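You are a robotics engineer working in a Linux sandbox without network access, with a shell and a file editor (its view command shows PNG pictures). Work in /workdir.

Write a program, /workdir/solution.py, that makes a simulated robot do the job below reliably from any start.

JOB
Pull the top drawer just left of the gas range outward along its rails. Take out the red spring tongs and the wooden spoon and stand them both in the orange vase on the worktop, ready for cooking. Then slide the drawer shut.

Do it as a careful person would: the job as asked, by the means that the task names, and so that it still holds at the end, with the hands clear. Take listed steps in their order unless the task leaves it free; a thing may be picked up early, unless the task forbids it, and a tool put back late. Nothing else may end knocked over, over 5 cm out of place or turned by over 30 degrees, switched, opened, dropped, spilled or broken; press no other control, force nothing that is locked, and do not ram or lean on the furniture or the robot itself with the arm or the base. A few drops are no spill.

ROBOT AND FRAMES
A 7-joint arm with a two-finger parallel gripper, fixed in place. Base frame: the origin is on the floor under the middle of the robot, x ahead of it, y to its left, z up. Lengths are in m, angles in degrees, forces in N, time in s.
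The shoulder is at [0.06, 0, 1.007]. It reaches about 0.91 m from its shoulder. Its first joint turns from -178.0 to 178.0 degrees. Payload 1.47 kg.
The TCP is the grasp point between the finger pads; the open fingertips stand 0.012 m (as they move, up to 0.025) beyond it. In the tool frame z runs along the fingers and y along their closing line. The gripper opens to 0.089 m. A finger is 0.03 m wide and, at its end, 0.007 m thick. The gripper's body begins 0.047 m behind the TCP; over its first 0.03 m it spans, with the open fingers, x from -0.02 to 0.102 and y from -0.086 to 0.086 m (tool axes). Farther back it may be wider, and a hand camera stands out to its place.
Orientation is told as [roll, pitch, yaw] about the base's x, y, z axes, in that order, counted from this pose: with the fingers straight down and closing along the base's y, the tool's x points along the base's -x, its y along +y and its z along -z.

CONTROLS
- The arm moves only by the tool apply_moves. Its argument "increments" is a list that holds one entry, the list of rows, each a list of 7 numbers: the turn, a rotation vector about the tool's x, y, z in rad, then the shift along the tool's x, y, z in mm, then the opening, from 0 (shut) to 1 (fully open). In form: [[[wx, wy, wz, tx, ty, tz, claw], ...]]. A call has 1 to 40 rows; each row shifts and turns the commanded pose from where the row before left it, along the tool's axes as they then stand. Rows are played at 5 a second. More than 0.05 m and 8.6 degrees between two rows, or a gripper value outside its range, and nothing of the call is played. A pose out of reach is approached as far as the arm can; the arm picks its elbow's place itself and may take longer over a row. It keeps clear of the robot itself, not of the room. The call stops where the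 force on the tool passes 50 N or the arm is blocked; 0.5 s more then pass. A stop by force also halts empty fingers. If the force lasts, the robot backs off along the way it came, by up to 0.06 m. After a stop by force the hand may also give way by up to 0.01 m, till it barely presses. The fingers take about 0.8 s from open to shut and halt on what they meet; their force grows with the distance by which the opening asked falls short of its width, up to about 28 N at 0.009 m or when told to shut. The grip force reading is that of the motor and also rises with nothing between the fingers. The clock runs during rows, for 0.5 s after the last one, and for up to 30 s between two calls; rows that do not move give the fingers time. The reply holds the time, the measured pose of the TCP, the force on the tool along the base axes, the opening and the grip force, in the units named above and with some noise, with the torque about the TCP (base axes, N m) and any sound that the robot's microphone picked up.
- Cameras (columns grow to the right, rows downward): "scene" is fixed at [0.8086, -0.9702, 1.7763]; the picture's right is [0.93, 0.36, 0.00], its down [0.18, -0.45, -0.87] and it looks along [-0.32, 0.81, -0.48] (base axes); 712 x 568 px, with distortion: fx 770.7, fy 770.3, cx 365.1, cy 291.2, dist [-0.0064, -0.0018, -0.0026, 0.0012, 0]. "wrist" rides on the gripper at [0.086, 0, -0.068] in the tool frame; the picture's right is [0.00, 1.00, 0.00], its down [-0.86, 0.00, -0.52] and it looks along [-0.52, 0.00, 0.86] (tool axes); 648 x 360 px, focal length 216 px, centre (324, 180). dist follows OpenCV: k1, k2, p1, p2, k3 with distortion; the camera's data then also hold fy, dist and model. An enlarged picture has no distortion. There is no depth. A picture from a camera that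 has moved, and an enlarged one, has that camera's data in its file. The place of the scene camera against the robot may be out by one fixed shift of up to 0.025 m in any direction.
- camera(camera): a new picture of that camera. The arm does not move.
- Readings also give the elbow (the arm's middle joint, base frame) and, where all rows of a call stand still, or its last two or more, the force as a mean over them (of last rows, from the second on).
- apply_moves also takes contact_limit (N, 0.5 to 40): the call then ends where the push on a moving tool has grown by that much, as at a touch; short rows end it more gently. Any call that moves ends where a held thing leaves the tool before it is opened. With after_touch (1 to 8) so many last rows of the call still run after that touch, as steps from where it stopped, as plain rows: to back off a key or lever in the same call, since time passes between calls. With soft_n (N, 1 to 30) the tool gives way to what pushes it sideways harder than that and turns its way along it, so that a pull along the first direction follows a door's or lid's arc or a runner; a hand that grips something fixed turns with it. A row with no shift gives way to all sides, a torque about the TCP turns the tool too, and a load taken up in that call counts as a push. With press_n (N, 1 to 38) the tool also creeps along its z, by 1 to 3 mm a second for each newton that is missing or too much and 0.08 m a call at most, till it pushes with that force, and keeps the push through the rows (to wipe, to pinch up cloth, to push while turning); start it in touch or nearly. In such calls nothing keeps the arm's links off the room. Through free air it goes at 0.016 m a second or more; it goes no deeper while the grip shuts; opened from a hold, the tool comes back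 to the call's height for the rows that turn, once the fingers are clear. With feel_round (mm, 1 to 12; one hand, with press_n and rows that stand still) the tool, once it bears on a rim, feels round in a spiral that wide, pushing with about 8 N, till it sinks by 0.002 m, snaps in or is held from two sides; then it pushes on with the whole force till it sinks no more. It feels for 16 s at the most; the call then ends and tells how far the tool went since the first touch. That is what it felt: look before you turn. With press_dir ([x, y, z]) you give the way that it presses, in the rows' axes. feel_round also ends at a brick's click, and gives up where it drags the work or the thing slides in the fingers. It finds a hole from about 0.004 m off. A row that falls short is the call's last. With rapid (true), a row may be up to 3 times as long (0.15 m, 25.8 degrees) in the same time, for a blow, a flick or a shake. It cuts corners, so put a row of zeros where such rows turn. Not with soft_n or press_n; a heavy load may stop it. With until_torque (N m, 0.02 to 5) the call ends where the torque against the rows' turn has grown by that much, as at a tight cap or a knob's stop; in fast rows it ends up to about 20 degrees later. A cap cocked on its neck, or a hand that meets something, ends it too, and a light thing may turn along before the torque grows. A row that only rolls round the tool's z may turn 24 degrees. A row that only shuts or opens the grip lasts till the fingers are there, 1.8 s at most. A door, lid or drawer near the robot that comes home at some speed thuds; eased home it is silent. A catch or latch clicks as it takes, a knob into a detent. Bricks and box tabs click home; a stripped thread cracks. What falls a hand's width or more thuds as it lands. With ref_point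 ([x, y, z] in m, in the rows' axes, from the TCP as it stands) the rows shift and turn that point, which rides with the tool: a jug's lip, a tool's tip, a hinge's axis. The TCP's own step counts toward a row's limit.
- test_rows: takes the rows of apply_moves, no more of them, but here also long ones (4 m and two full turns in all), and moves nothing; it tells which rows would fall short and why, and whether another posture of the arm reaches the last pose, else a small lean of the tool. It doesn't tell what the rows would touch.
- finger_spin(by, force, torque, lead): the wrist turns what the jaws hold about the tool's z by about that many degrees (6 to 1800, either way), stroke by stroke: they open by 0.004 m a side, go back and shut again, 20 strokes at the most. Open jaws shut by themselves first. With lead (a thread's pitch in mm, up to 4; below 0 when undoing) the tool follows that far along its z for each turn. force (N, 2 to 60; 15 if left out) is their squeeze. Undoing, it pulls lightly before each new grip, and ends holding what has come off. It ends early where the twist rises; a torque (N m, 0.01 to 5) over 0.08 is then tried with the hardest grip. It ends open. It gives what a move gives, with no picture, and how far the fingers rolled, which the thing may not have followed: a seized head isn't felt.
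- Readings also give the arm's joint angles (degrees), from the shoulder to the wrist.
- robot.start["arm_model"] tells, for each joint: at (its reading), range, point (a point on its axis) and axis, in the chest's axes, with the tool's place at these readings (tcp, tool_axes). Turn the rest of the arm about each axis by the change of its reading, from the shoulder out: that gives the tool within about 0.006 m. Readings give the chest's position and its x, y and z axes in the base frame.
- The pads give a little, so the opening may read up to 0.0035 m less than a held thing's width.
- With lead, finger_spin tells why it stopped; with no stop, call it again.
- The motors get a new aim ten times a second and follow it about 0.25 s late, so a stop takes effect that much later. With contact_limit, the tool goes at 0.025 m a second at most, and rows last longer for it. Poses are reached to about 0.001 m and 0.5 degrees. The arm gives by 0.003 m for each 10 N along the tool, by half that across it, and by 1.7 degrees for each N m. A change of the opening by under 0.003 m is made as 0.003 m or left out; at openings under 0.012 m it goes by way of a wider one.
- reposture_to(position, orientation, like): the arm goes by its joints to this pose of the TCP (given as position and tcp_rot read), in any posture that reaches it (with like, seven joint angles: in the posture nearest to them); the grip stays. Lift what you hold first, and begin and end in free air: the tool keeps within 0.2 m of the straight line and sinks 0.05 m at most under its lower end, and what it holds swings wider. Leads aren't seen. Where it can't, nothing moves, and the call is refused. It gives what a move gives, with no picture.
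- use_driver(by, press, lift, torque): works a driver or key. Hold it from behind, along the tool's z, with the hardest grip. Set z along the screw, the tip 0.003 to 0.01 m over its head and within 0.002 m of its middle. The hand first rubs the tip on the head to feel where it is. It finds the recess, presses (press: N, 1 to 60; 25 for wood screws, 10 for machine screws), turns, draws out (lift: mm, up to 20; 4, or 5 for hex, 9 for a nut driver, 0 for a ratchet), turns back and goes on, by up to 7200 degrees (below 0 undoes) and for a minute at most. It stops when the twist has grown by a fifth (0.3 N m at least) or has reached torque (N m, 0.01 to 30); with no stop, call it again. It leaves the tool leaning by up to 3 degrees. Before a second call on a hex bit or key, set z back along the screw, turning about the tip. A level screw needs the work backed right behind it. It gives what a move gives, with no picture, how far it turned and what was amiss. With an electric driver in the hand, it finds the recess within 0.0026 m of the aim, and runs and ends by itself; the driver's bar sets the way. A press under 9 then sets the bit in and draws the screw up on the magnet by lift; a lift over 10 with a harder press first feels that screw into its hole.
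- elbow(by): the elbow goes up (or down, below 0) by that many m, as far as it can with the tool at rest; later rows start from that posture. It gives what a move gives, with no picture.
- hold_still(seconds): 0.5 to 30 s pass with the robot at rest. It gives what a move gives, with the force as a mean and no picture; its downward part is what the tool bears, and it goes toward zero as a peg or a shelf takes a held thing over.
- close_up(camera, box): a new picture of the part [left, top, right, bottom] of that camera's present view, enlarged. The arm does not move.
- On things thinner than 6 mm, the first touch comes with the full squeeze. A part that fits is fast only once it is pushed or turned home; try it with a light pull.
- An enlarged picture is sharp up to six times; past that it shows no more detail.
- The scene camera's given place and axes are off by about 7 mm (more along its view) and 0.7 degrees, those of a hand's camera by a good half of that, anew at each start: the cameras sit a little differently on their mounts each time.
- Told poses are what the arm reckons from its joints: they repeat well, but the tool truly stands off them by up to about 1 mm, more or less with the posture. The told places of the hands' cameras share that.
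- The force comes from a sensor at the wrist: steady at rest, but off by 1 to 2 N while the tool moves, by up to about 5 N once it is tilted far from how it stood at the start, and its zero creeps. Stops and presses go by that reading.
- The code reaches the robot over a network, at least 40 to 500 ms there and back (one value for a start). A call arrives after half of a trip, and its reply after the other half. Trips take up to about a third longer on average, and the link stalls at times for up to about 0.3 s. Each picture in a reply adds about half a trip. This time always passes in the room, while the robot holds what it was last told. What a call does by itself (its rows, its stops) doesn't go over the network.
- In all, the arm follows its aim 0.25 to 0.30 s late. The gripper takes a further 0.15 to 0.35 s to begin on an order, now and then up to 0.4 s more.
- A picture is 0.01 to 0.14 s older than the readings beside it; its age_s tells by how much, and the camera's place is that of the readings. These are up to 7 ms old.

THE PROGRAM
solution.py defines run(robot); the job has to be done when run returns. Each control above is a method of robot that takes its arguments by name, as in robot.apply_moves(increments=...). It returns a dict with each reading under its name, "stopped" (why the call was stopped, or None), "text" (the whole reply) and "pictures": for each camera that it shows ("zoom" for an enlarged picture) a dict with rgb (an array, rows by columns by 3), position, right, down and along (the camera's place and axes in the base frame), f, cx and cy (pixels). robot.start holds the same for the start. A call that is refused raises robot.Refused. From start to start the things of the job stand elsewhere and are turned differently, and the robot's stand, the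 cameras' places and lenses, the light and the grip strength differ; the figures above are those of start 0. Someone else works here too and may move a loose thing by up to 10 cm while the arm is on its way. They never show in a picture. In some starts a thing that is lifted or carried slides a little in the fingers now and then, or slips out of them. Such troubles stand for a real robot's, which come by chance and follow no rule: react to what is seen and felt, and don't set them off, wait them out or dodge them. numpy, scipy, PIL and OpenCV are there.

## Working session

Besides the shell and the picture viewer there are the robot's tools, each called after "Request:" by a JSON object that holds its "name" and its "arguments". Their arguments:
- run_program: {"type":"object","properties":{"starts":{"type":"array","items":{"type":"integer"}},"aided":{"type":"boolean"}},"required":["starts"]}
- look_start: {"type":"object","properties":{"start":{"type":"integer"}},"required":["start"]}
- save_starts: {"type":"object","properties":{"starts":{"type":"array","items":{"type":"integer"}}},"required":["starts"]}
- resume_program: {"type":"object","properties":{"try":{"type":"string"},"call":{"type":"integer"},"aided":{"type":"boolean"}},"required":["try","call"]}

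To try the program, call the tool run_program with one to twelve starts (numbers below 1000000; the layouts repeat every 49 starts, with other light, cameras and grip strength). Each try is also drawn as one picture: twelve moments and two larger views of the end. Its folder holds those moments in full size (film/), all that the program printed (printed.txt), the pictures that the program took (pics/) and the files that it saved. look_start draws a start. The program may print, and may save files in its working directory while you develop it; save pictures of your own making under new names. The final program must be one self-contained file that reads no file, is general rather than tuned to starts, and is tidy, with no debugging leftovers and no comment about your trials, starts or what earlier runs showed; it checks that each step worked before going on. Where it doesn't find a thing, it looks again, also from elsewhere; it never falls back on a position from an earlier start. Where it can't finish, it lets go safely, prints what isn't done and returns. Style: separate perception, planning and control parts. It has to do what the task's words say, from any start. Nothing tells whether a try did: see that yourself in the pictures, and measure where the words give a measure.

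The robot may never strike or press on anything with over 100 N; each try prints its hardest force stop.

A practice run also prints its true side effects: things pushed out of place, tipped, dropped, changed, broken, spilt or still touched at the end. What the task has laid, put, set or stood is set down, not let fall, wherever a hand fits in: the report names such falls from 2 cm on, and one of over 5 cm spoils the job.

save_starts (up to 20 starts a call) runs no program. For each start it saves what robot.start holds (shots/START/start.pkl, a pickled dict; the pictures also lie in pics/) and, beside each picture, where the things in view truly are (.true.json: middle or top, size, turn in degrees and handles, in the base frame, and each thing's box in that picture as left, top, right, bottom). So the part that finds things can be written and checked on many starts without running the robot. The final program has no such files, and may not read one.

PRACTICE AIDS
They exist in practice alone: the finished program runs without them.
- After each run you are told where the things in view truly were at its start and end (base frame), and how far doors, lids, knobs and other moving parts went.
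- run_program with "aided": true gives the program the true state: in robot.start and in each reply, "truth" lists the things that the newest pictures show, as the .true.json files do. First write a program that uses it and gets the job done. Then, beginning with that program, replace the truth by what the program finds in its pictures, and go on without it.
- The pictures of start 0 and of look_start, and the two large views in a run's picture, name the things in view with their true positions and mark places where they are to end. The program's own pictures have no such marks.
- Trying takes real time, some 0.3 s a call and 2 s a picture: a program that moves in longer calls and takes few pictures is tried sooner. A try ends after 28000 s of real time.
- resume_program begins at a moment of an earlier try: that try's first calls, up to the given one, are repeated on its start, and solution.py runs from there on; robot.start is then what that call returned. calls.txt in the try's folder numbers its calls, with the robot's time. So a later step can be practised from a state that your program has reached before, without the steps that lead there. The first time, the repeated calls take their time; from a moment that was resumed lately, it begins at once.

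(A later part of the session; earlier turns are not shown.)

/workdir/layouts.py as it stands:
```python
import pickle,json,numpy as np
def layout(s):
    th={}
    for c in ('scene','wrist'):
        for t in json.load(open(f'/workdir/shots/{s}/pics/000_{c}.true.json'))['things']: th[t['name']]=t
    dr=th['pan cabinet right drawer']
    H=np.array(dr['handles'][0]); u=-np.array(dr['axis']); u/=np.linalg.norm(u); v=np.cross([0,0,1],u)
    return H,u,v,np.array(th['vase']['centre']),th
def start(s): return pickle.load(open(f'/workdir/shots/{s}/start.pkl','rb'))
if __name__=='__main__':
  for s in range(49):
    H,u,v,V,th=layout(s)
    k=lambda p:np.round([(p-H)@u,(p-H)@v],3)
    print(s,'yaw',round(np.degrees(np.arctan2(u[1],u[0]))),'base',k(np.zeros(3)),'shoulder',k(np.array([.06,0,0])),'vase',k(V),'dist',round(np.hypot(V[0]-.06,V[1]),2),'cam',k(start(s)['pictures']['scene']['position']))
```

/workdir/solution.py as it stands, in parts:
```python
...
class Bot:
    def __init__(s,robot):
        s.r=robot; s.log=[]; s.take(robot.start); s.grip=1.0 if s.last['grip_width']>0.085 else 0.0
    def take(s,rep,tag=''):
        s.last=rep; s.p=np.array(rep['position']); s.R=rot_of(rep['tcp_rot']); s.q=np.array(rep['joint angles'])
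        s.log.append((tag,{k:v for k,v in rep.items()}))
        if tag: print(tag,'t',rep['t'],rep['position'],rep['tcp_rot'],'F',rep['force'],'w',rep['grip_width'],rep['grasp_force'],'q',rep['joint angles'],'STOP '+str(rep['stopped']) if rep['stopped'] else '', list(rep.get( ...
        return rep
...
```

View /workdir/pics/a.png

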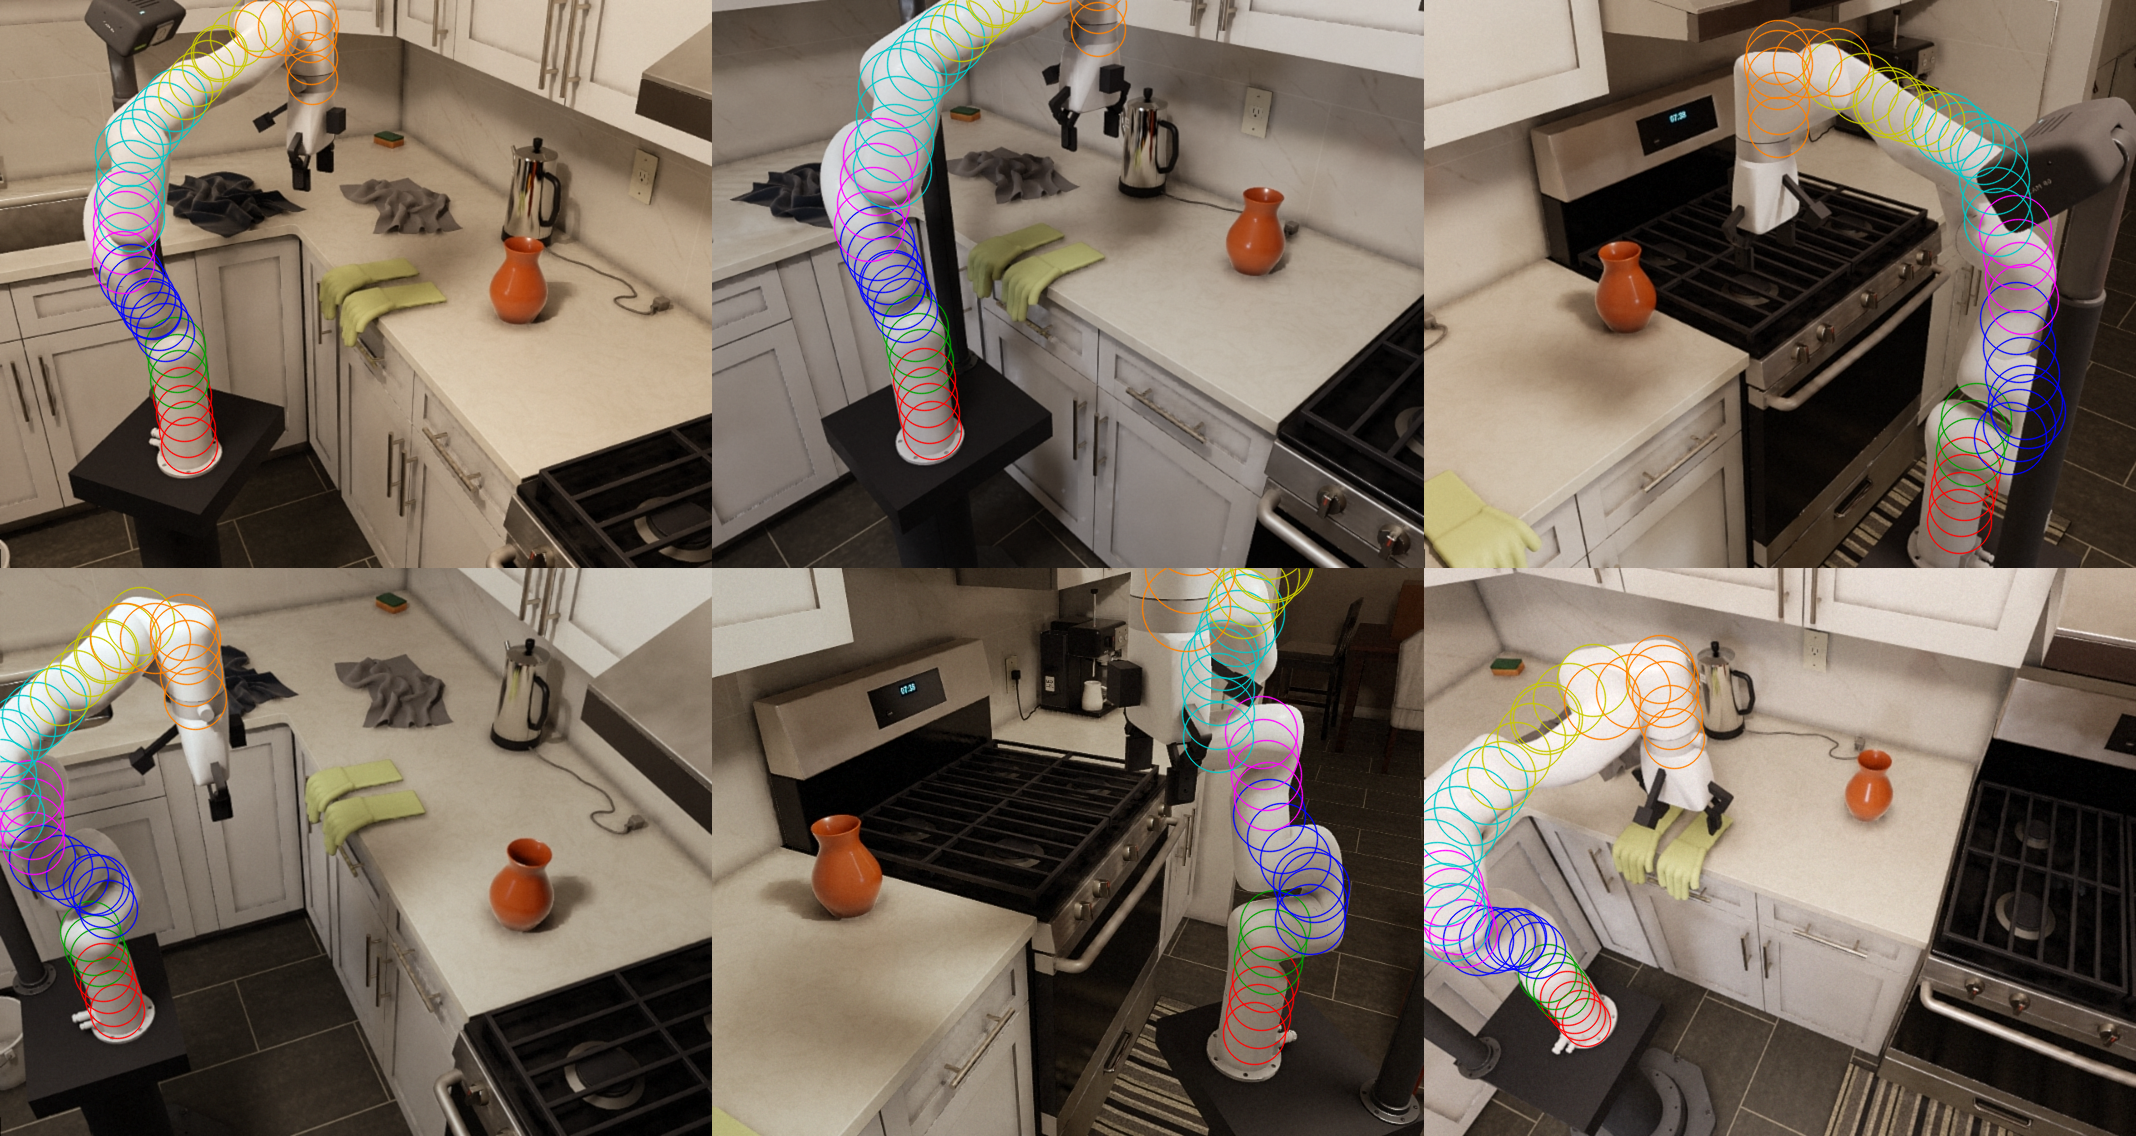

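```bash
mkdir -p /workdir/src; cd /workdir
cat > src/10_geometry.py <<'E'
# ======================================================================
# Geometry
# ======================================================================

UP = np.array([0.0, 0.0, 1.0])
FINGERS_DOWN = np.diag([-1.0, 1.0, -1.0])


class Trouble(Exception):
    """A step of the job could not be done."""


def unit(vector):
    vector = np.asarray(vector, float)
    return vector / np.linalg.norm(vector, axis=-1, keepdims=True)


def turn(rotation_vector):
    return Rotation.from_rotvec(rotation_vector).as_matrix()


def turn_between(first, second):
    """Rotation vector, in base axes, that carries one set of axes into the other."""
    return Rotation.from_matrix(second @ first.T).as_rotvec()


def heading(angle):
    return np.array([np.cos(angle), np.sin(angle), 0.0])


def tool_axes(z, x):
    """Axes with the fingers along z and the camera side as near to x as can be."""
    z = unit(z)
    x = unit(np.asarray(x, float) - z * (z @ x))
    return np.column_stack([x, np.cross(z, x), z])


class Pose(NamedTuple):
    p: np.ndarray
    R: np.ndarray

    def shifted(self, shift):
        return Pose(self.p + shift, self.R)

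    def backed(self, distance):
        return Pose(self.p - distance * self.R[:, 2], self.R)

    def to_base(self, points):
        return np.asarray(points) @ self.R.T + self.p

    def to_local(self, points):
        return (np.asarray(points) - self.p) @ self.R


def between(first, second, count):
    """Evenly spaced poses after the first, up to and including the second."""
    shares = np.arange(1, count + 1) / count
    turns = turn(shares[:, None] * turn_between(first.R, second.R))
    return [Pose(first.p + share * (second.p - first.p), rotation @ first.R)
            for share, rotation in zip(shares, turns)]


def subdivide(poses, step=0.03, angle=8.0):
    """The same path with no step longer than the given shift and turn."""
    path = [poses[0]]
    for first, second in zip(poses, poses[1:]):
        length = np.linalg.norm(second.p - first.p) / step
        swing = np.degrees(np.linalg.norm(turn_between(first.R, second.R))) / angle
        path += between(first, second, int(max(1, np.ceil(max(length, swing) - 1e-6))))
    return path


def beads(start, end, radius, spacing=0.9):
    """Spheres, as rows of x, y, z and radius, that fill a rod."""
    start, end = np.asarray(start, float), np.asarray(end, float)
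    count = int(np.ceil(np.linalg.norm(end - start) / (spacing * radius))) + 1
    return np.column_stack([np.linspace(start, end, count), np.full(count, radius)])


def box_gaps(points, boxes):
    """Signed distance from each point to the nearest box; boxes are (low, high) corners."""
    boxes = np.asarray(boxes, np.float32)
    nearest = np.full(points.shape[:-1], np.inf, np.float32)
    axes = [np.ascontiguousarray(points[..., i], np.float32) for i in range(3)]
    for low, high in boxes:
        x, y, z = (np.maximum(low[i] - axes[i], axes[i] - high[i]) for i in range(3))
        inside = np.minimum(np.maximum(np.maximum(x, y), z), 0)
        outside = np.sqrt(np.maximum(x, 0) ** 2 + np.maximum(y, 0) ** 2 + np.maximum(z, 0) ** 2)
        np.minimum(nearest, inside + outside, out=nearest)
    return nearest


def sphere_gaps(points, others, radii):
    """Distance from each point to the nearest of the other spheres."""
    points, others = points.astype(np.float32), others.astype(np.float32)
    squares = ((points ** 2).sum(-1)[..., :, None] + (others ** 2).sum(-1)[..., None, :]
               - 2 * points @ np.swapaxes(others, -1, -2))
    return (np.sqrt(np.maximum(squares, 0)) - radii.astype(np.float32)).min(-1)


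E
cat > src/20_models.py <<'E'
# ======================================================================
# Models of the robot and the kitchen
# ======================================================================

FULL_OPENING = 0.089
CAMERA_PLACE = np.array([0.086, 0.0, -0.068])

# Shapes of the links, from the shoulder, with all joints at zero.
LINK_SHAPES = [
    beads((0, 0, -0.23), (0, 0, -0.11), 0.058),
    beads((0, 0, -0.06), (0, 0, 0), 0.058),
    np.vstack([beads((0, 0.07, 0), (0, 0.07, 0.12), 0.055), beads((0, 0.02, 0.14), (0, 0, 0.17), 0.055)]),
    beads((0.01, 0.01, 0.22), (0.052, 0.02, 0.293), 0.057),
    np.vstack([beads((0.052, -0.06, 0.293), (-0.025, -0.05, 0.37), 0.053),
               beads((-0.025, -0.02, 0.40), (-0.025, 0, 0.46), 0.050)]),
    np.vstack([beads((-0.025, 0, 0.49), (-0.025, -0.02, 0.53), 0.044),
               beads((-0.025, -0.045, 0.56), (-0.025, -0.055, 0.635), 0.044)]),
    np.vstack([beads((-0.025, 0, 0.635), (-0.06, 0, 0.645), 0.046),
               beads((-0.101, 0, 0.625), (-0.101, 0, 0.71), 0.044)]),
]
STAND_BOXES = [((-0.145, -0.125, 0.69), (0.165, 0.225, 0.742)), ((-0.09, -0.09, 0.0), (0.09, 0.09, 0.70))]
MAST = np.vstack([beads((-0.094, 0.17, 0.75), (-0.094, 0.17, 1.50), 0.036), [[-0.06, 0.18, 1.55, 0.10]]])


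def fingertip_reach(width):
    """How far the fingertips stand beyond the TCP at this opening."""
    return np.sqrt(0.055 ** 2 - (width / 2 - 0.009) ** 2) - 0.0295


def hand_shape(width):
    """The gripper and its camera as spheres in the tool frame."""
    half, tip = width / 2, fingertip_reach(width)
    swing = np.arcsin((half - 0.009) / 0.055) + np.radians(21)
    parts = [beads((0, -0.026, -0.072), (0, 0.026, -0.072), 0.029),
             beads((0, -0.017, -0.10), (0, 0.017, -0.10), 0.038),
             beads((0, -0.008, -0.135), (0, 0.008, -0.135), 0.042),
             beads((-0.041, 0, -0.088), (-0.041, 0, -0.104), 0.023),
             beads((0.045, 0, -0.108), (0.075, 0, -0.086), 0.011, 1.5),
             [[0.091, 0, -0.077, 0.022], [0, -0.052, -0.163, 0.013]]]
    for side in (-1, 1):
        for x in (-0.01, 0.01):
            parts.append(beads((x, side * (half + 0.0035), tip - 0.005),
                               (x, side * (half + 0.007), tip - 0.034), 0.005, 2.0))
        parts.append([[0, side * (half + 0.012), tip - 0.045, 0.012],
                      [0, side * (half + 0.024), tip - 0.060, 0.011],
                      [0, side * (0.035 + 0.0515 * np.sin(swing)), 0.0515 * np.cos(swing) - 0.091, 0.010]])
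    return np.vstack(parts)


class Arm:
    """Kinematics; every method takes many postures at once, in radians."""

    def __init__(self, start):
        model = start["arm_model"]
        chest = Pose(np.array(start["chest position"]), np.array(start["chest axes"]).T)
        self.limits = np.radians(model["range"])
        self._define(chest.to_base(model["point"]), unit(np.array(model["axis"]) @ chest.R.T),
                     Pose(chest.to_base(model["tcp"]), chest.R @ np.array(model["tool_axes"]).T))
        upright = -np.radians(model["at"])[None]
        points, axes, tcp, frame = self._chain(upright)[:4]
        self._define(points[0], axes[0], Pose(tcp[0], frame[0]))
        self.shoulder = self.points[0]
        self.radii = np.concatenate([shape[:, 3] for shape in LINK_SHAPES])
        self.link_of = np.concatenate([np.full(len(shape), i) for i, shape in enumerate(LINK_SHAPES)])

    def _define(self, points, axes, tool):
        self.points, self.axes, self.tool = points, axes, tool
        self.cross = np.array([np.cross(np.eye(3), axis) for axis in axes])
        self.cross2 = self.cross @ self.cross

    def _chain(self, q):
        rotation, shift = np.broadcast_to(np.eye(3), (len(q), 3, 3)), np.zeros((len(q), 3))
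        points, axes, links = [], [], []
        sines, versines = np.sin(q)[..., None, None], 1 - np.cos(q)[..., None, None]
        for i in range(7):
            links.append((rotation, shift))
            points.append(rotation @ self.points[i] + shift)
            axes.append(rotation @ self.axes[i])
            rotation = rotation @ (np.eye(3) + sines[:, i] * self.cross[i] + versines[:, i] * self.cross2[i])
            shift = points[i] - rotation @ self.points[i]
        return np.stack(points, 1), np.stack(axes, 1), rotation @ self.tool.p + shift, rotation @ self.tool.R, links

    def tool_at(self, q):
        return self._chain(np.atleast_2d(q))[2:4]

    def pose_at(self, q):
        tcp, frame = self.tool_at(q)
        return Pose(tcp[0], frame[0])

    def shape_at(self, q):
        """Centres of the links' spheres, with the tool's position and axes."""
        _, _, tcp, frame, links = self._chain(q)
        centres = [(shape[:, :3] + self.shoulder) @ rotation.transpose(0, 2, 1) + shift[:, None]
                   for shape, (rotation, shift) in zip(LINK_SHAPES, links)]
        return np.concatenate(centres, 1), tcp, frame

    def margin(self, q):
        """Distance to the nearest joint limit."""
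        return np.minimum(q - self.limits[:, 0], self.limits[:, 1] - q).min(-1)

    def solve(self, p, R, q, rounds, margin=0.0):
        """Least-motion inverse kinematics from the postures q; also tells which ones arrived."""
        q = np.array(q, float)
        for round_ in range(rounds + 1):
            points, axes, tcp, frame, _ = self._chain(q)
            twist = 0.5 * np.cross(frame, np.broadcast_to(R, frame.shape), axis=1).sum(2)
            facing = np.einsum("...ij,...ij->...", frame, R) > 1
            twist[~facing] = unit(twist[~facing] + 1e-6)
            error = np.concatenate([p - tcp, 0.3 * twist], 1)
            size = np.linalg.norm(error, axis=1)
            if round_ == rounds or size.max() < 2e-4:
                return q, size < 1.5e-3
            jacobian = np.concatenate([np.cross(axes, tcp[:, None] - points), 0.3 * axes], 2)
            normal = jacobian.transpose(0, 2, 1) @ jacobian + 5e-5 * np.eye(6)
            change = (jacobian @ np.linalg.solve(normal, error[..., None]))[..., 0]
            change *= np.minimum(1, 0.5 / (np.abs(change).max(1, keepdims=True) + 1e-9))
            q = np.clip(q + change, self.limits[:, 0] + margin, self.limits[:, 1] - margin)

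    def track(self, p, R, q):
        """The postures that the arm takes along tool paths p[path, step], and where it keeps up."""
        postures, kept = [], []
        for step in range(p.shape[1]):
            reached, arrived = self.solve(p[:, step], R[:, step], q, 3)
            kept.append(arrived & (np.abs(reached - q).max(1) < 0.45))
            postures.append(reached)
            q = reached
        return np.stack(postures, 1), np.stack(kept, 1)


# The kitchen's furniture is told in its own axes: u into the worktop, v to the left and z up,
# from the point on the floor under the middle of the shut drawer's handle.
WORKTOP_Z = 0.914
WORKTOP_EDGE_U = 0.008
WORKTOP_END_V = -0.213
BAR_Z, BAR_RADIUS, BAR_HALF = 0.788, 0.006, 0.096
FRONT_U, FRONT_TOP_Z, FRONT_HALF = (0.030, 0.049), 0.870, 0.212
TRAY_U, TRAY_HALF, TRAY_FLOOR_Z, TRAY_TOP_Z = 0.064, 0.168, 0.732, 0.838
DRAWER_TRAVEL = 0.40

FURNITURE = [
    ((0.030, -0.22, 0.0), (0.70, 0.90, 0.70)),          # cupboards
    ((0.030, 0.185, 0.0), (0.70, 0.90, 0.89)),          # neighbouring drawer
    ((0.008, -0.215, 0.880), (0.70, 1.50, 0.914)),      # worktop
    ((-0.010, 0.14, 0.48), (0.04, 0.29, 0.70)),         # door handles
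    ((-0.060, 0.31, 0.77), (0.20, 0.62, 0.945)),        # neighbouring handle and things laid over the edge
    ((-1.60, 0.80, 0.0), (0.70, 1.50, 0.96)),           # side run of cupboards
    ((-0.020, -1.00, 0.0), (0.70, -0.215, 0.955)),      # range
    ((-0.095, -1.00, 0.72), (0.0, -0.225, 0.82)),       # oven handle
    ((-0.060, -1.00, 0.82), (0.0, -0.28, 0.91)),        # burner knobs
    ((0.540, -1.00, 0.9), (0.70, -0.215, 1.22)),        # back guard of the range
    ((0.650, -1.00, 0.9), (0.90, 1.50, 2.4)),           # wall
    ((0.440, 0.40, 0.9), (0.66, 0.70, 1.21)),           # kettle's corner
    ((0.333, -0.22, 1.370), (0.70, 1.50, 2.4)),         # wall cupboards
    ((0.295, 0.18, 1.40), (0.34, 0.70, 1.65)),          # their handles
    ((0.110, -1.00, 1.455), (0.70, -0.20, 2.4)),        # hood
]
DRAWER_PARTS = {
    "bar": [((-BAR_RADIUS, -BAR_HALF, BAR_Z - BAR_RADIUS), (BAR_RADIUS, BAR_HALF, BAR_Z + BAR_RADIUS))],
    "front": [((FRONT_U[0], -FRONT_HALF, 0.71), (FRONT_U[1], FRONT_HALF, FRONT_TOP_Z))],
    "walls": [((FRONT_U[1], -0.181, 0.72), (TRAY_U, 0.181, TRAY_TOP_Z)),
              ((FRONT_U[1], TRAY_HALF, 0.72), (0.58, 0.181, TRAY_TOP_Z)),
              ((FRONT_U[1], -0.181, 0.72), (0.58, -TRAY_HALF, TRAY_TOP_Z))],
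    "floor": [((FRONT_U[1], -0.181, 0.715), (0.58, 0.181, TRAY_FLOOR_Z))],
}

VASE_HEIGHT = 0.171
VASE_TOP_Z = WORKTOP_Z + VASE_HEIGHT
VASE_PROFILE = np.array([(0.0, 0.036), (0.02, 0.051), (0.055, 0.0625), (0.085, 0.056), (0.11, 0.042),
                         (0.135, 0.031), (0.155, 0.036), (0.171, 0.044)])


class Kitchen:
    """Where the furniture stands, how far the drawer is out and what else is in the way."""

    def __init__(self, origin, angle):
        self.pull = 0.0
        self.vase = None
        self.loose = {}
        self.place(origin, angle)

    def place(self, origin, angle):
        self.angle = angle
        self.u, self.v = heading(angle), heading(angle + np.pi / 2)
        self.frame = Pose(np.array([origin[0], origin[1], 0.0]), np.column_stack([self.u, self.v, UP]))

    def at(self, u, v, z):
        return self.frame.to_base([u, v, z])

    def vase_gaps(self, points):
        """Distance to the vase, taken as solid."""
        out = np.linalg.norm(points[..., :2] - self.vase[:2], axis=-1)
        height = points[..., 2] - WORKTOP_Z
        levels = np.linspace(0, VASE_HEIGHT, 10)
        radii = np.interp(levels, *VASE_PROFILE.T)
        gaps = np.hypot(np.maximum(out[..., None] - radii, 0), height[..., None] - levels).min(-1)
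        return np.where(height < VASE_HEIGHT, np.minimum(gaps, out - np.interp(height, *VASE_PROFILE.T)), gaps)

    def gaps(self, points, pull=None, ignore=()):
        """Distance from points[posture, sphere] to the nearest thing that is not to be touched."""
        local = self.frame.to_local(points)
        gaps = box_gaps(local, FURNITURE)
        local[..., 0] += np.reshape(self.pull if pull is None else pull, (-1, 1))
        boxes = [box for name, part in DRAWER_PARTS.items() if name not in ignore for box in part]
        gaps = np.minimum(gaps, box_gaps(local, boxes))
        if self.vase is not None and "vase" not in ignore:
            near = np.linalg.norm(points[..., :2] - self.vase[:2], axis=-1) < 0.25
            gaps[near] = np.minimum(gaps[near], self.vase_gaps(points[near]))
        for name, spheres in self.loose.items():
            if name not in ignore:
                gaps = np.minimum(gaps, sphere_gaps(points, spheres[:, :3], spheres[:, 3]))
        return gaps


E
cat > src/40_motion.py <<'E'
# ======================================================================
# Planning: clear postures and ways
# ======================================================================

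ARM_CLEARANCE = 0.012
JOINT_MARGIN = np.radians(7)


class Motion:
    """Finds postures and ways that keep the arm, the hand and its load clear of everything."""

    def __init__(self, arm, kitchen):
        self.arm, self.kitchen = arm, kitchen
        self.random = np.random.default_rng(0)

    def hand_gaps(self, p, R, shape, pull=None, ignore=()):
        """Clearance of a shape that rides with the tool, for each of the tool's poses."""
        points = shape[:, :3] @ R.transpose(0, 2, 1) + p[:, None]
        return (self.kitchen.gaps(points, pull, ignore) - shape[:, 3]).min(1)

    def path_gap(self, path, shape, pull=None, ignore=()):
        p, R = np.array([pose.p for pose in path]), np.array([pose.R for pose in path])
        return self.hand_gaps(p, R, shape, pull, ignore).min()

    def arm_gaps(self, q, shape, pull=None):
        """Clearance of the links from the room, and of the links and the hand from the robot itself."""
        arm = self.arm
        centres, p, R = arm.shape_at(q)
        link, radii = arm.link_of, arm.radii
        hand = shape[:, :3] @ R.transpose(0, 2, 1) + p[:, None]
        moving = link >= 2
        room = (self.kitchen.gaps(centres[:, moving], pull) - radii[moving]).min(1)
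        points = np.concatenate([centres[:, moving], hand], 1)
        sizes = np.concatenate([radii[moving], shape[:, 3]])
        stand = np.minimum(box_gaps(points, STAND_BOXES), sphere_gaps(points, MAST[:, :3], MAST[:, 3]))
        gaps = [room, (stand - sizes).min(1)]
        for outer, inner in ((link >= 3, link == 0), (link >= 5, link <= 2)):
            gaps.append((sphere_gaps(centres[:, outer], centres[:, inner], radii[inner]) - radii[outer]).min(1))
        gaps.append((sphere_gaps(hand, centres[:, link <= 4], radii[link <= 4]) - shape[:, 3]).min(1))
        gaps.append((sphere_gaps(hand, centres[:, link == 5], radii[link == 5]) - shape[:, 3]).min(1) + 0.02)
        return np.min(gaps, 0)

    def postures(self, p, R, count):
        """Several postures for each of the poses, with the index of the pose that each one reaches."""
        index = np.repeat(np.arange(len(p)), count)
        wrist = p - 0.25 * R[:, :, 2] - self.arm.shoulder
        seeds = self.random.uniform(-1, 1, (len(index), 7)) * [1.5, 0.8, 1.5, 0.5, 2.6, 1.2, 2.4]
        seeds += [0, 0, 0, 1.9, 0, 0.7, 0]
        seeds[:, 0] += np.arctan2(wrist[:, 1], wrist[:, 0])[index]
        seeds = np.clip(seeds, *self.arm.limits.T)
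        q, arrived = self.arm.solve(p[index], R[index], seeds, 25, JOINT_MARGIN * 1.5)
        return q[arrived], index[arrived]

    def follow(self, q, p, R, shape, pull=None):
        """Postures along tool paths, and each step's clearance (negative where the arm cannot follow)."""
        postures, kept = self.arm.track(p, R, q)
        kept = np.logical_and.accumulate(kept & (self.arm.margin(postures) > JOINT_MARGIN), 1)
        gaps = np.full(kept.shape, -1.0)
        if kept.any():
            pulls = None if pull is None else np.broadcast_to(pull, kept.shape)[kept]
            gaps[kept] = self.arm_gaps(postures[kept], shape, pulls)
        return postures, gaps

    def options(self, paths, shape, pull=None, count=16):
        """Ways for the arm to follow tool paths of equal length: path index, postures and clearances."""
        p = np.array([[pose.p for pose in path] for path in paths])
        R = np.array([[pose.R for pose in path] for path in paths])
        q, index = self.postures(p[:, 0], R[:, 0], count)
        if len(q) == 0:
            return index, np.zeros((0, p.shape[1], 7)), np.zeros((0, p.shape[1]))
        pulls = None if pull is None else np.broadcast_to(pull, p.shape[:2])[index]
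        return (index, *self.follow(q, p[index], R[index], shape, pulls))

    def strain(self, postures, gaps):
        """A cost for tight clearances, joints near their limits and fast swings along a path."""
        swing = np.abs(np.diff(postures, axis=1, prepend=postures[:, :1])).max((1, 2))
        return (40 * np.maximum(0.045 - gaps.min(1), 0)
                + 3 * np.maximum(0.45 - self.arm.margin(postures).min(1), 0)
                + 4 * np.maximum(swing - 0.2, 0)
                + 0.5 * np.maximum(np.abs(postures[..., 1]).max(1) - 1.0, 0))

    def free(self, q, shape, clearance):
        """Whether each posture is clear enough to pass through."""
        p, R = self.arm.tool_at(q)
        return (self.hand_gaps(p, R, shape) > clearance) & (self.arm_gaps(q, shape) > ARM_CLEARANCE)

    def route(self, start, goal, shape, clearance=0.02):
        """Corner postures of a clear way through the joints, or None."""
        ends = np.array([start, goal])
        end_gaps = self.hand_gaps(*self.arm.tool_at(ends), shape)
        end_arm_gaps = self.arm_gaps(ends, shape)

        def clear(first, second):
            q = np.linspace(first, second, int(np.abs(second - first).max() / 0.04) + 2)
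            slack = 0.04 * np.abs(q[:, None] - ends).max(2) - 0.002
            hand_needs = np.minimum(clearance, (end_gaps + slack).min(1))
            arm_needs = np.minimum(ARM_CLEARANCE + 0.008, (end_arm_gaps + slack).min(1))
            for part in (slice(2, None, 5), slice(None)):
                if len(q[part]) and not (
                        (self.hand_gaps(*self.arm.tool_at(q[part]), shape) > hand_needs[part]).all()
                        and (self.arm_gaps(q[part], shape) > arm_needs[part]).all()):
                    return False
            return True

        if clear(start, goal):
            return [start, goal]
        corners = self._grow_trees(start, goal, shape, clearance, clear)
        if corners is None:
            return None
        for _ in range(25):
            i, j = sorted(self.random.choice(len(corners) - 1, 2, replace=len(corners) < 3))
            first = corners[i] + self.random.random() * (corners[i + 1] - corners[i])
            second = corners[j] + self.random.random() * (corners[j + 1] - corners[j])
            if i < j and clear(first, second):
                corners = corners[:i + 1] + [first, second] + corners[j + 1:]
        way = [0]
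        while way[-1] < len(corners) - 1:
            way.append(next(j for j in range(len(corners) - 1, way[-1], -1)
                            if j == way[-1] + 1 or clear(corners[way[-1]], corners[j])))
        return [corners[i] for i in way]

    def _grow_trees(self, start, goal, shape, clearance, clear):
        """Joins two postures by growing a tree of clear moves from each."""
        low, high = (self.arm.limits + [JOINT_MARGIN, -JOINT_MARGIN]).T
        shares = self.random.random((900, 1))
        spread = np.linspace(0.25, 1.2, 900)[:, None]
        samples = np.clip(start + shares * (goal - start) + spread * self.random.normal(size=(900, 7)), low, high)
        samples = samples[self.free(samples, shape, clearance) & (self.arm.tool_at(samples)[0][:, 2] > 0.8)]
        trees = [[[start]], [[goal]]]
        for number, sample in enumerate(samples[:250]):
            side = number % 2
            branch = min(trees[side], key=lambda way: np.linalg.norm(way[-1] - sample))
            reach = sample - branch[-1]
            node = branch[-1] + reach * min(1, 0.8 / np.abs(reach).max())
            if not clear(branch[-1], node):
                continue
            trees[side].append(branch + [node])
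            other = min(trees[1 - side], key=lambda way: np.linalg.norm(way[-1] - node))
            if clear(node, other[-1]):
                way = branch + [node] + other[::-1]
                return way[::-1] if side else way
        return None


E
cat > src/60_control.py <<'E'
# ======================================================================
# Control
# ======================================================================

class Hand:
    """Moves the robot and keeps its latest readings."""

    def __init__(self, robot, arm):
        self.robot, self.arm = robot, arm
        self._note(robot.start)
        self.claw = float(np.clip(self.width / FULL_OPENING, 0, 1))

    def _note(self, reply):
        turned = Rotation.from_euler("xyz", reply["tcp_rot"], degrees=True).as_matrix()
        self.pose = Pose(np.array(reply["position"], float), turned @ FINGERS_DOWN)
        self.q = np.radians(reply["joint angles"])
        self.force = np.array(reply["force"], float)
        self.torque = np.array(reply["torque"], float)
        self.width = float(reply["grip_width"])
        self.squeeze = float(reply["grasp_force"])
        self.stopped = reply["stopped"]
        return not self.stopped

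    def _play(self, rows, **options):
        for first in range(0, len(rows), 40):
            if not self._note(self.robot.apply_moves(increments=[rows[first:first + 40]], **options)):
                return False
        return True

    def glide(self, poses, step=0.03, angle=7.0, **options):
        """Straight moves of the tool through the poses; False if something stopped them."""
        path = subdivide([self.pose, *poses], step, angle)
        rows = [[*map(float, first.R.T @ turn_between(first.R, second.R)),
                 *map(float, 1000 * first.to_local(second.p)), self.claw]
                for first, second in zip(path, path[1:])]
        return self._play(rows, **options)

    def shift(self, shift, **options):
        return self.glide([self.pose.shifted(shift)], **options)

    def set_width(self, width):
        self.claw = float(np.clip(width / FULL_OPENING, 0, 1))
        return self._play([[0.0] * 6 + [self.claw]])

    def rest(self, seconds=0.5):
        self._note(self.robot.hold_still(seconds=seconds))

    def swing(self, corners):
        """Moves by the joints through the corner postures, in hops that stay near a straight line."""
        return all(self._hop(first, second) for first, second in zip(corners, corners[1:]))

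    def _hop(self, first, second, depth=0):
        places = self.arm.tool_at(np.linspace(first, second, 11))[0]
        bulge = np.linalg.norm(places - np.linspace(places[0], places[-1], 11), axis=1).max()
        sink = min(places[0, 2], places[-1, 2]) - places[:, 2].min()
        if bulge < 0.08 and sink < 0.025 and np.abs(second - first).max() < 1.6:
            goal = self.arm.pose_at(second)
            angles = Rotation.from_matrix(goal.R @ FINGERS_DOWN).as_euler("xyz", degrees=True)
            try:
                return self._note(self.robot.reposture_to(
                    position=goal.p.tolist(), orientation=angles.tolist(), like=np.degrees(second).tolist()))
            except self.robot.Refused as refusal:
                self.stopped = str(refusal)
                if depth >= 3:
                    return False
        middle = (first + second) / 2
        return self._hop(first, middle, depth + 1) and self._hop(middle, second, depth + 1)

    def look(self, camera="wrist"):
        return View(self.robot.camera(camera=camera)["pictures"][camera])


E
cat > src/00_head.py <<'E'
from typing import NamedTuple

import cv2
import numpy as np
from scipy import ndimage, optimize
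from scipy.spatial.transform import Rotation


E
cat > dev/spy.py <<'E'

import pickle as _pickle, time as _time
class Spy:
    """dev only: logs every call"""
    def __init__(s,robot):
        s._r=robot; s.start=robot.start; s.Refused=robot.Refused; s.log=[('start',{},robot.start)]; s.truth={}; s._t(robot.start); s.n=0; s.cpu=_time.process_time()
    def _t(s,rep):
        for t in rep.get('truth',[]) or []: s.truth[t['name']]=t
    def __getattr__(s,name):
        f=getattr(s._r,name)
        def g(**kw):
            cpu=_time.process_time()-s.cpu
            try: rep=f(**kw)
            except s.Refused as e:
                print('  REFUSED',name,e,np.round(kw.get('like',[]),0)); raise
            s.cpu=_time.process_time()
            s.n+=1; s._t(rep); s.log.append((name,kw,rep))
            if 'position' in rep and name not in('camera','close_up'):
                print('  #%d %s t%.0f'%(s.n,name[:5],rep['t']),'cpu%.0f'%cpu if cpu>2 else '',rep['position'],'F',rep['force'],'w',rep['grip_width'],'q',np.round(rep['joint angles']).astype(int).tolist(),('dq%.0f'%np.abs(np.array(kw['like'])-rep['joint angles']).max()) if 'like' in kw else '',{k:v for k,v in kw.items() if k in('contact_limit','soft_n')} or '','STOP '+rep['stopped'][:110] if rep['stopped'] else '',[l for l in rep['text'].split('\n') if 'sound' in l or 'heard' in l] or '')
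            return rep
        return g
    def save(s):
        _pickle.dump(s.log,open('log.pkl','wb'))
E
```

```text
(no output)
```

```bash
cd /workdir; cat > src/45_drawer_plans.py <<'E'
# ======================================================================
# Planning: the drawer
# ======================================================================

BAR_OPENING = 0.036
FRONT_OPENING = 0.046


class Slide(NamedTuple):
    """A grip on the drawer, the posture to approach it from and how far it slides the drawer."""
    posture: np.ndarray
    grip: Pose
    opening: float
    goal: float


def bar_grips(kitchen):
    """Grips on the handle of the shut drawer."""
    return [Pose(kitchen.at(0, along, BAR_Z),
                 tool_axes(np.sin(tilt) * kitchen.u - np.cos(tilt) * UP, side * kitchen.v))
            for tilt in np.radians([44, 55, 70]) for side in (-1, 1) for along in (-0.025, 0.025)]


def front_grips(kitchen):
    """Grips from above on the front board of the shut drawer."""
    return [Pose(kitchen.at(np.mean(FRONT_U), along, FRONT_TOP_Z - 0.002),
                 tool_axes(np.sin(lean) * kitchen.v - np.cos(lean) * UP, side * kitchen.v))
            for along in np.linspace(-0.16, 0.16, 5) for side in (-1, 1) for lean in np.radians([-25, 0, 25])]


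def plan_slide(motion, now, grips, opening, goal, touched):
    """Among the grips, the one that slides the drawer farthest toward the goal, or None."""
    kitchen, shape = motion.kitchen, hand_shape(opening)
    start = kitchen.pull
    pulls = np.linspace(start, goal, int(np.ceil(abs(goal - start) / 0.02)) + 1)
    backs = [0.07, 0.045, 0.02]
    all_pulls = np.concatenate([np.full(len(backs), start), pulls])
    paths = [[grip.shifted(-start * kitchen.u).backed(back) for back in backs]
             + [grip.shifted(-pull * kitchen.u) for pull in pulls] for grip in grips]
    index, postures, gaps = motion.options(paths, shape, all_pulls)
    hand = np.array([motion.hand_gaps(np.array([pose.p for pose in path]), np.array([pose.R for pose in path]),
                                      shape, all_pulls, touched) for path in paths])
    good = np.logical_and.accumulate((gaps > ARM_CLEARANCE) & (hand[index] > 0.004), 1)
    best = None
    for last in range(len(all_pulls) - 1, len(backs), -1):
        chosen = np.flatnonzero(good[:, last])
        if len(chosen) == 0:
            continue
        leaving = [[paths[i][last].backed(back) for back in backs[::-1]] for i in index[chosen]]
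        out, out_gaps = motion.follow(postures[chosen, last], np.array([[pose.p for pose in way] for way in leaving]),
                                      np.array([[pose.R for pose in way] for way in leaving]), shape, all_pulls[last])
        costs = (motion.strain(np.concatenate([postures[chosen, :last + 1], out], 1),
                               np.concatenate([gaps[chosen, :last + 1], out_gaps], 1))
                 + 0.1 * np.linalg.norm(postures[chosen, 0] - now, axis=1)
                 + 12 * abs(all_pulls[last] - goal) + 1e3 * (out_gaps.min(1) < ARM_CLEARANCE))
        k = int(np.argmin(costs))
        if costs[k] < 1e3 and (best is None or costs[k] < best[0]):
            best = costs[k], Slide(postures[chosen[k], 0], paths[index[chosen[k]]][len(backs)], opening, all_pulls[last])
    return best and best[1]


E
cat > /tmp/t.py <<'E'
import sys,time; sys.path.insert(0,'/workdir')
exec(''.join(open('/workdir/src/'+f).read() for f in ('00_head.py','10_geometry.py','20_models.py','40_motion.py','45_drawer_plans.py')))
from layouts import *
np.set_printoptions(precision=2,suppress=True,linewidth=200)
for s in range(49):
    d=start(s); H,u,v,V,_=layout(s); arm=Arm(d); k=Kitchen(H,np.arctan2(u[1],u[0])); k.vase=V; m=Motion(arm,k); q=np.radians(d['joint angles'])
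    t=time.time()
    # limit by the plate
    pts=np.array([k.at(.03,a,.725) for a in np.linspace(-.212,.212,40)]); pl=np.linspace(0,.4,41)
    g=box_gaps(pts[None]-pl[:,None,None]*k.u,[((-.14,-.12,.69),(.16,.22,.74))]).min(1); lim=pl[g>0.002][-1] if (g>0.002).all() else pl[np.argmax(g<=0.002)-1]
    g0=m.arm_gaps(q[None],hand_shape(.089))
    a=plan_slide(m,q,bar_grips(k),BAR_OPENING,0.38,('bar',))
    r=m.route(q,a.posture,hand_shape(.036)) if a else None
    out=[s,'plate lim %.2f'%lim,g0,'bar %.2f'%(a.goal if a else -1),np.degrees(a.posture).round() if a else None,len(r) if r else None]
    if a and a.goal<.37:
        k.pull=a.goal
        b=plan_slide(m,a.posture,front_grips(k),FRONT_OPENING,0.38,('front',)); out+=['front %.2f'%(b.goal if b else -1)]
    print(*out,'%.1fs'%(time.time()-t))
E
OMP_NUM_THREADS=1 python3 /tmp/t.py
```

```text
0 plate lim 0.37 [0.06] bar -1.00 None None 0.2s
1 plate lim 0.40 [0.06] bar -1.00 None None 0.1s
2 plate lim 0.40 [0.03] bar -1.00 None None 0.1s
3 plate lim 0.40 [0.04] bar -1.00 None None 0.1s
4 plate lim 0.34 [-0.02] bar -1.00 None None 0.1s
5 plate lim 0.39 [0.01] bar -1.00 None None 0.1s
6 plate lim 0.40 [0.05] bar -1.00 None None 0.1s
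7 plate lim 0.40 [0.06] bar -1.00 None None 0.1s
8 plate lim 0.40 [0.08] bar -1.00 None None 0.1s
9 plate lim 0.40 [0.08] bar -1.00 None None 0.1s
10 plate lim 0.40 [0.05] bar -1.00 None None 0.1s
11 plate lim 0.40 [0.08] bar -1.00 None None 0.1s
12 plate lim 0.40 [0.08] bar -1.00 None None 0.1s
13 plate lim 0.14 [0.04] bar -1.00 None None 0.1s
14 plate lim 0.24 [0.] bar -1.00 None None 0.1s
15 plate lim 0.40 [0.05] bar -1.00 None None 0.1s
16 plate lim 0.40 [0.08] bar -1.00 None None 0.1s
17 plate lim 0.27 [0.06] bar -1.00 None None 0.1s
18 plate lim 0.25 [0.06] bar -1.00 None None 0.1s
19 plate lim 0.40 [0.06] bar -1.00 None None 0.1s
20 plate lim 0.27 [0.06] bar -1.00 None None 0.1s
21 plate lim 0.37 [0.05] bar -1.00 None None 0.1s
22 plate lim 0.40 [0.08] bar -1.00 None None 0.1s
23 plate lim 0.40 [0.04] bar -1.00 None None 0.1s
24 plate lim 0.29 [0.06] bar -1.00 None None 0.1s
25 plate lim 0.29 [0.06] bar -1.00 None None 0.1s
26 plate lim 0.24 [0.06] bar -1.00 None None 0.1s
27 plate lim 0.40 [0.06] bar -1.00 None None 0.1s
28 plate lim 0.40 [0.06] bar -1.00 None None 0.1s
29 plate lim 0.34 [0.06] bar -1.00 None None 0.1s
30 plate lim 0.40 [0.06] bar -1.00 None None 0.1s
31 plate lim 0.40 [0.06] bar -1.00 None None 0.1s
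32 plate lim 0.40 [0.05] bar -1.00 None None 0.1s
33 plate lim 0.35 [0.03] bar -1.00 None None 0.1s
34 plate lim 0.29 [0.06] bar -1.00 None None 0.1s
35 plate lim 0.39 [-0.05] bar -1.00 None None 0.1s
36 plate lim 0.40 [0.05] bar -1.00 None None 0.1s
37 plate lim 0.25 [-0.] bar -1.00 None None 0.1s
38 plate lim 0.40 [0.06] bar -1.00 None None 0.1s
39 plate lim 0.39 [0.06] bar -1.00 None None 0.1s
40 plate lim 0.40 [0.05] bar -1.00 None None 0.1s
41 plate lim 0.24 [0.04] bar -1.00 None None 0.1s
42 plate lim 0.37 [0.08] bar -1.00 None None 0.1s
43 plate lim 0.29 [-0.03] bar -1.00 None None 0.1s
44 plate lim 0.19 [0.06] bar -1.00 None None 0.1s
45 plate lim 0.40 [0.06] bar -1.00 None None 0.1s
46 plate lim 0.29 [0.06] bar -1.00 None None 0.1s
47 plate lim 0.40 [0.06] bar -1.00 None None 0.1s
48 plate lim 0.40 [0.06] bar -1.00 None None 0.1s
```

```bash
cd /workdir; cat > /tmp/t.py <<'E'
import sys,time; sys.path.insert(0,'/workdir')
exec(''.join(open('/workdir/src/'+f).read() for f in ('00_head.py','10_geometry.py','20_models.py','40_motion.py','45_drawer_plans.py')))
from layouts import *
np.set_printoptions(precision=3,suppress=True,linewidth=200)
s=9
d=start(s); H,u,v,V,_=layout(s); arm=Arm(d); k=Kitchen(H,np.arctan2(u[1],u[0])); k.vase=V; m=Motion(arm,k); q=np.radians(d['joint angles'])
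sh=hand_shape(.036); print(len(sh),len(arm.radii))
for g in bar_grips(k)[::4]:
    gg=k.gaps(g.to_base(sh[:,:3])[None],ignore=('bar',))[0]-sh[:,3]; print(gg.min(),sh[gg.argmin()],k.frame.to_local(g.to_base(sh[gg.argmin(),:3])))
    qq,i=m.postures(g.p[None],g.R[None],16); print(len(qq),m.arm_gaps(qq,sh))
ims=[]
for s in (35,43,4,37,23,18):
    d=start(s);c=d['pictures']['scene']; im=c['rgb'].copy(); arm=Arm(d)
    cs,p,R=arm.shape_at(np.radians(d['joint angles'])[None])
    sh=hand_shape(.089)
    for pts,col in ((np.column_stack([cs[0],arm.radii]),(255,0,0)),(MAST,(0,255,0)),(np.column_stack([sh[:,:3]@R[0].T+p[0],sh[:,3]]),(0,0,255))):
        for x in pts:
            w=x[:3]-c['position']; z=w@c['along']
            if z>.1: cv2.circle(im,(int(c['cx']+c['f']*(w@c['right'])/z),int(c['cy']+c['f']*(w@c['down'])/z)),int(c['f']*x[3]/z),col,1,cv2.LINE_AA)
    ims.append(im)
cv2.imwrite('/workdir/pics/a.png',np.vstack([np.hstack(ims[:3]),np.hstack(ims[3:])])[...,::-1])
E
OMP_NUM_THREADS=1 python3 /tmp/t.py
```

```text
37 35
-0.004191310256719589 [-0.01  -0.021  0.02   0.005] [ 0.029 -0.015  0.789]
14 [0.079 0.068 0.079 0.059 0.059 0.059 0.059 0.078 0.079 0.075 0.079 0.076 0.071 0.059]
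-0.0035172245651483537 [-0.01  -0.021  0.02   0.005] [ 0.029 -0.015  0.794]
14 [0.069 0.076 0.076 0.078 0.078 0.068 0.075 0.079 0.076 0.078 0.075 0.077 0.078 0.068]
-0.0009204811602830888 [-0.01  -0.021  0.02   0.005] [ 0.026 -0.015  0.801]
11 [0.078 0.064 0.064 0.068 0.073 0.061 0.071 0.072 0.07  0.068 0.07 ]
```

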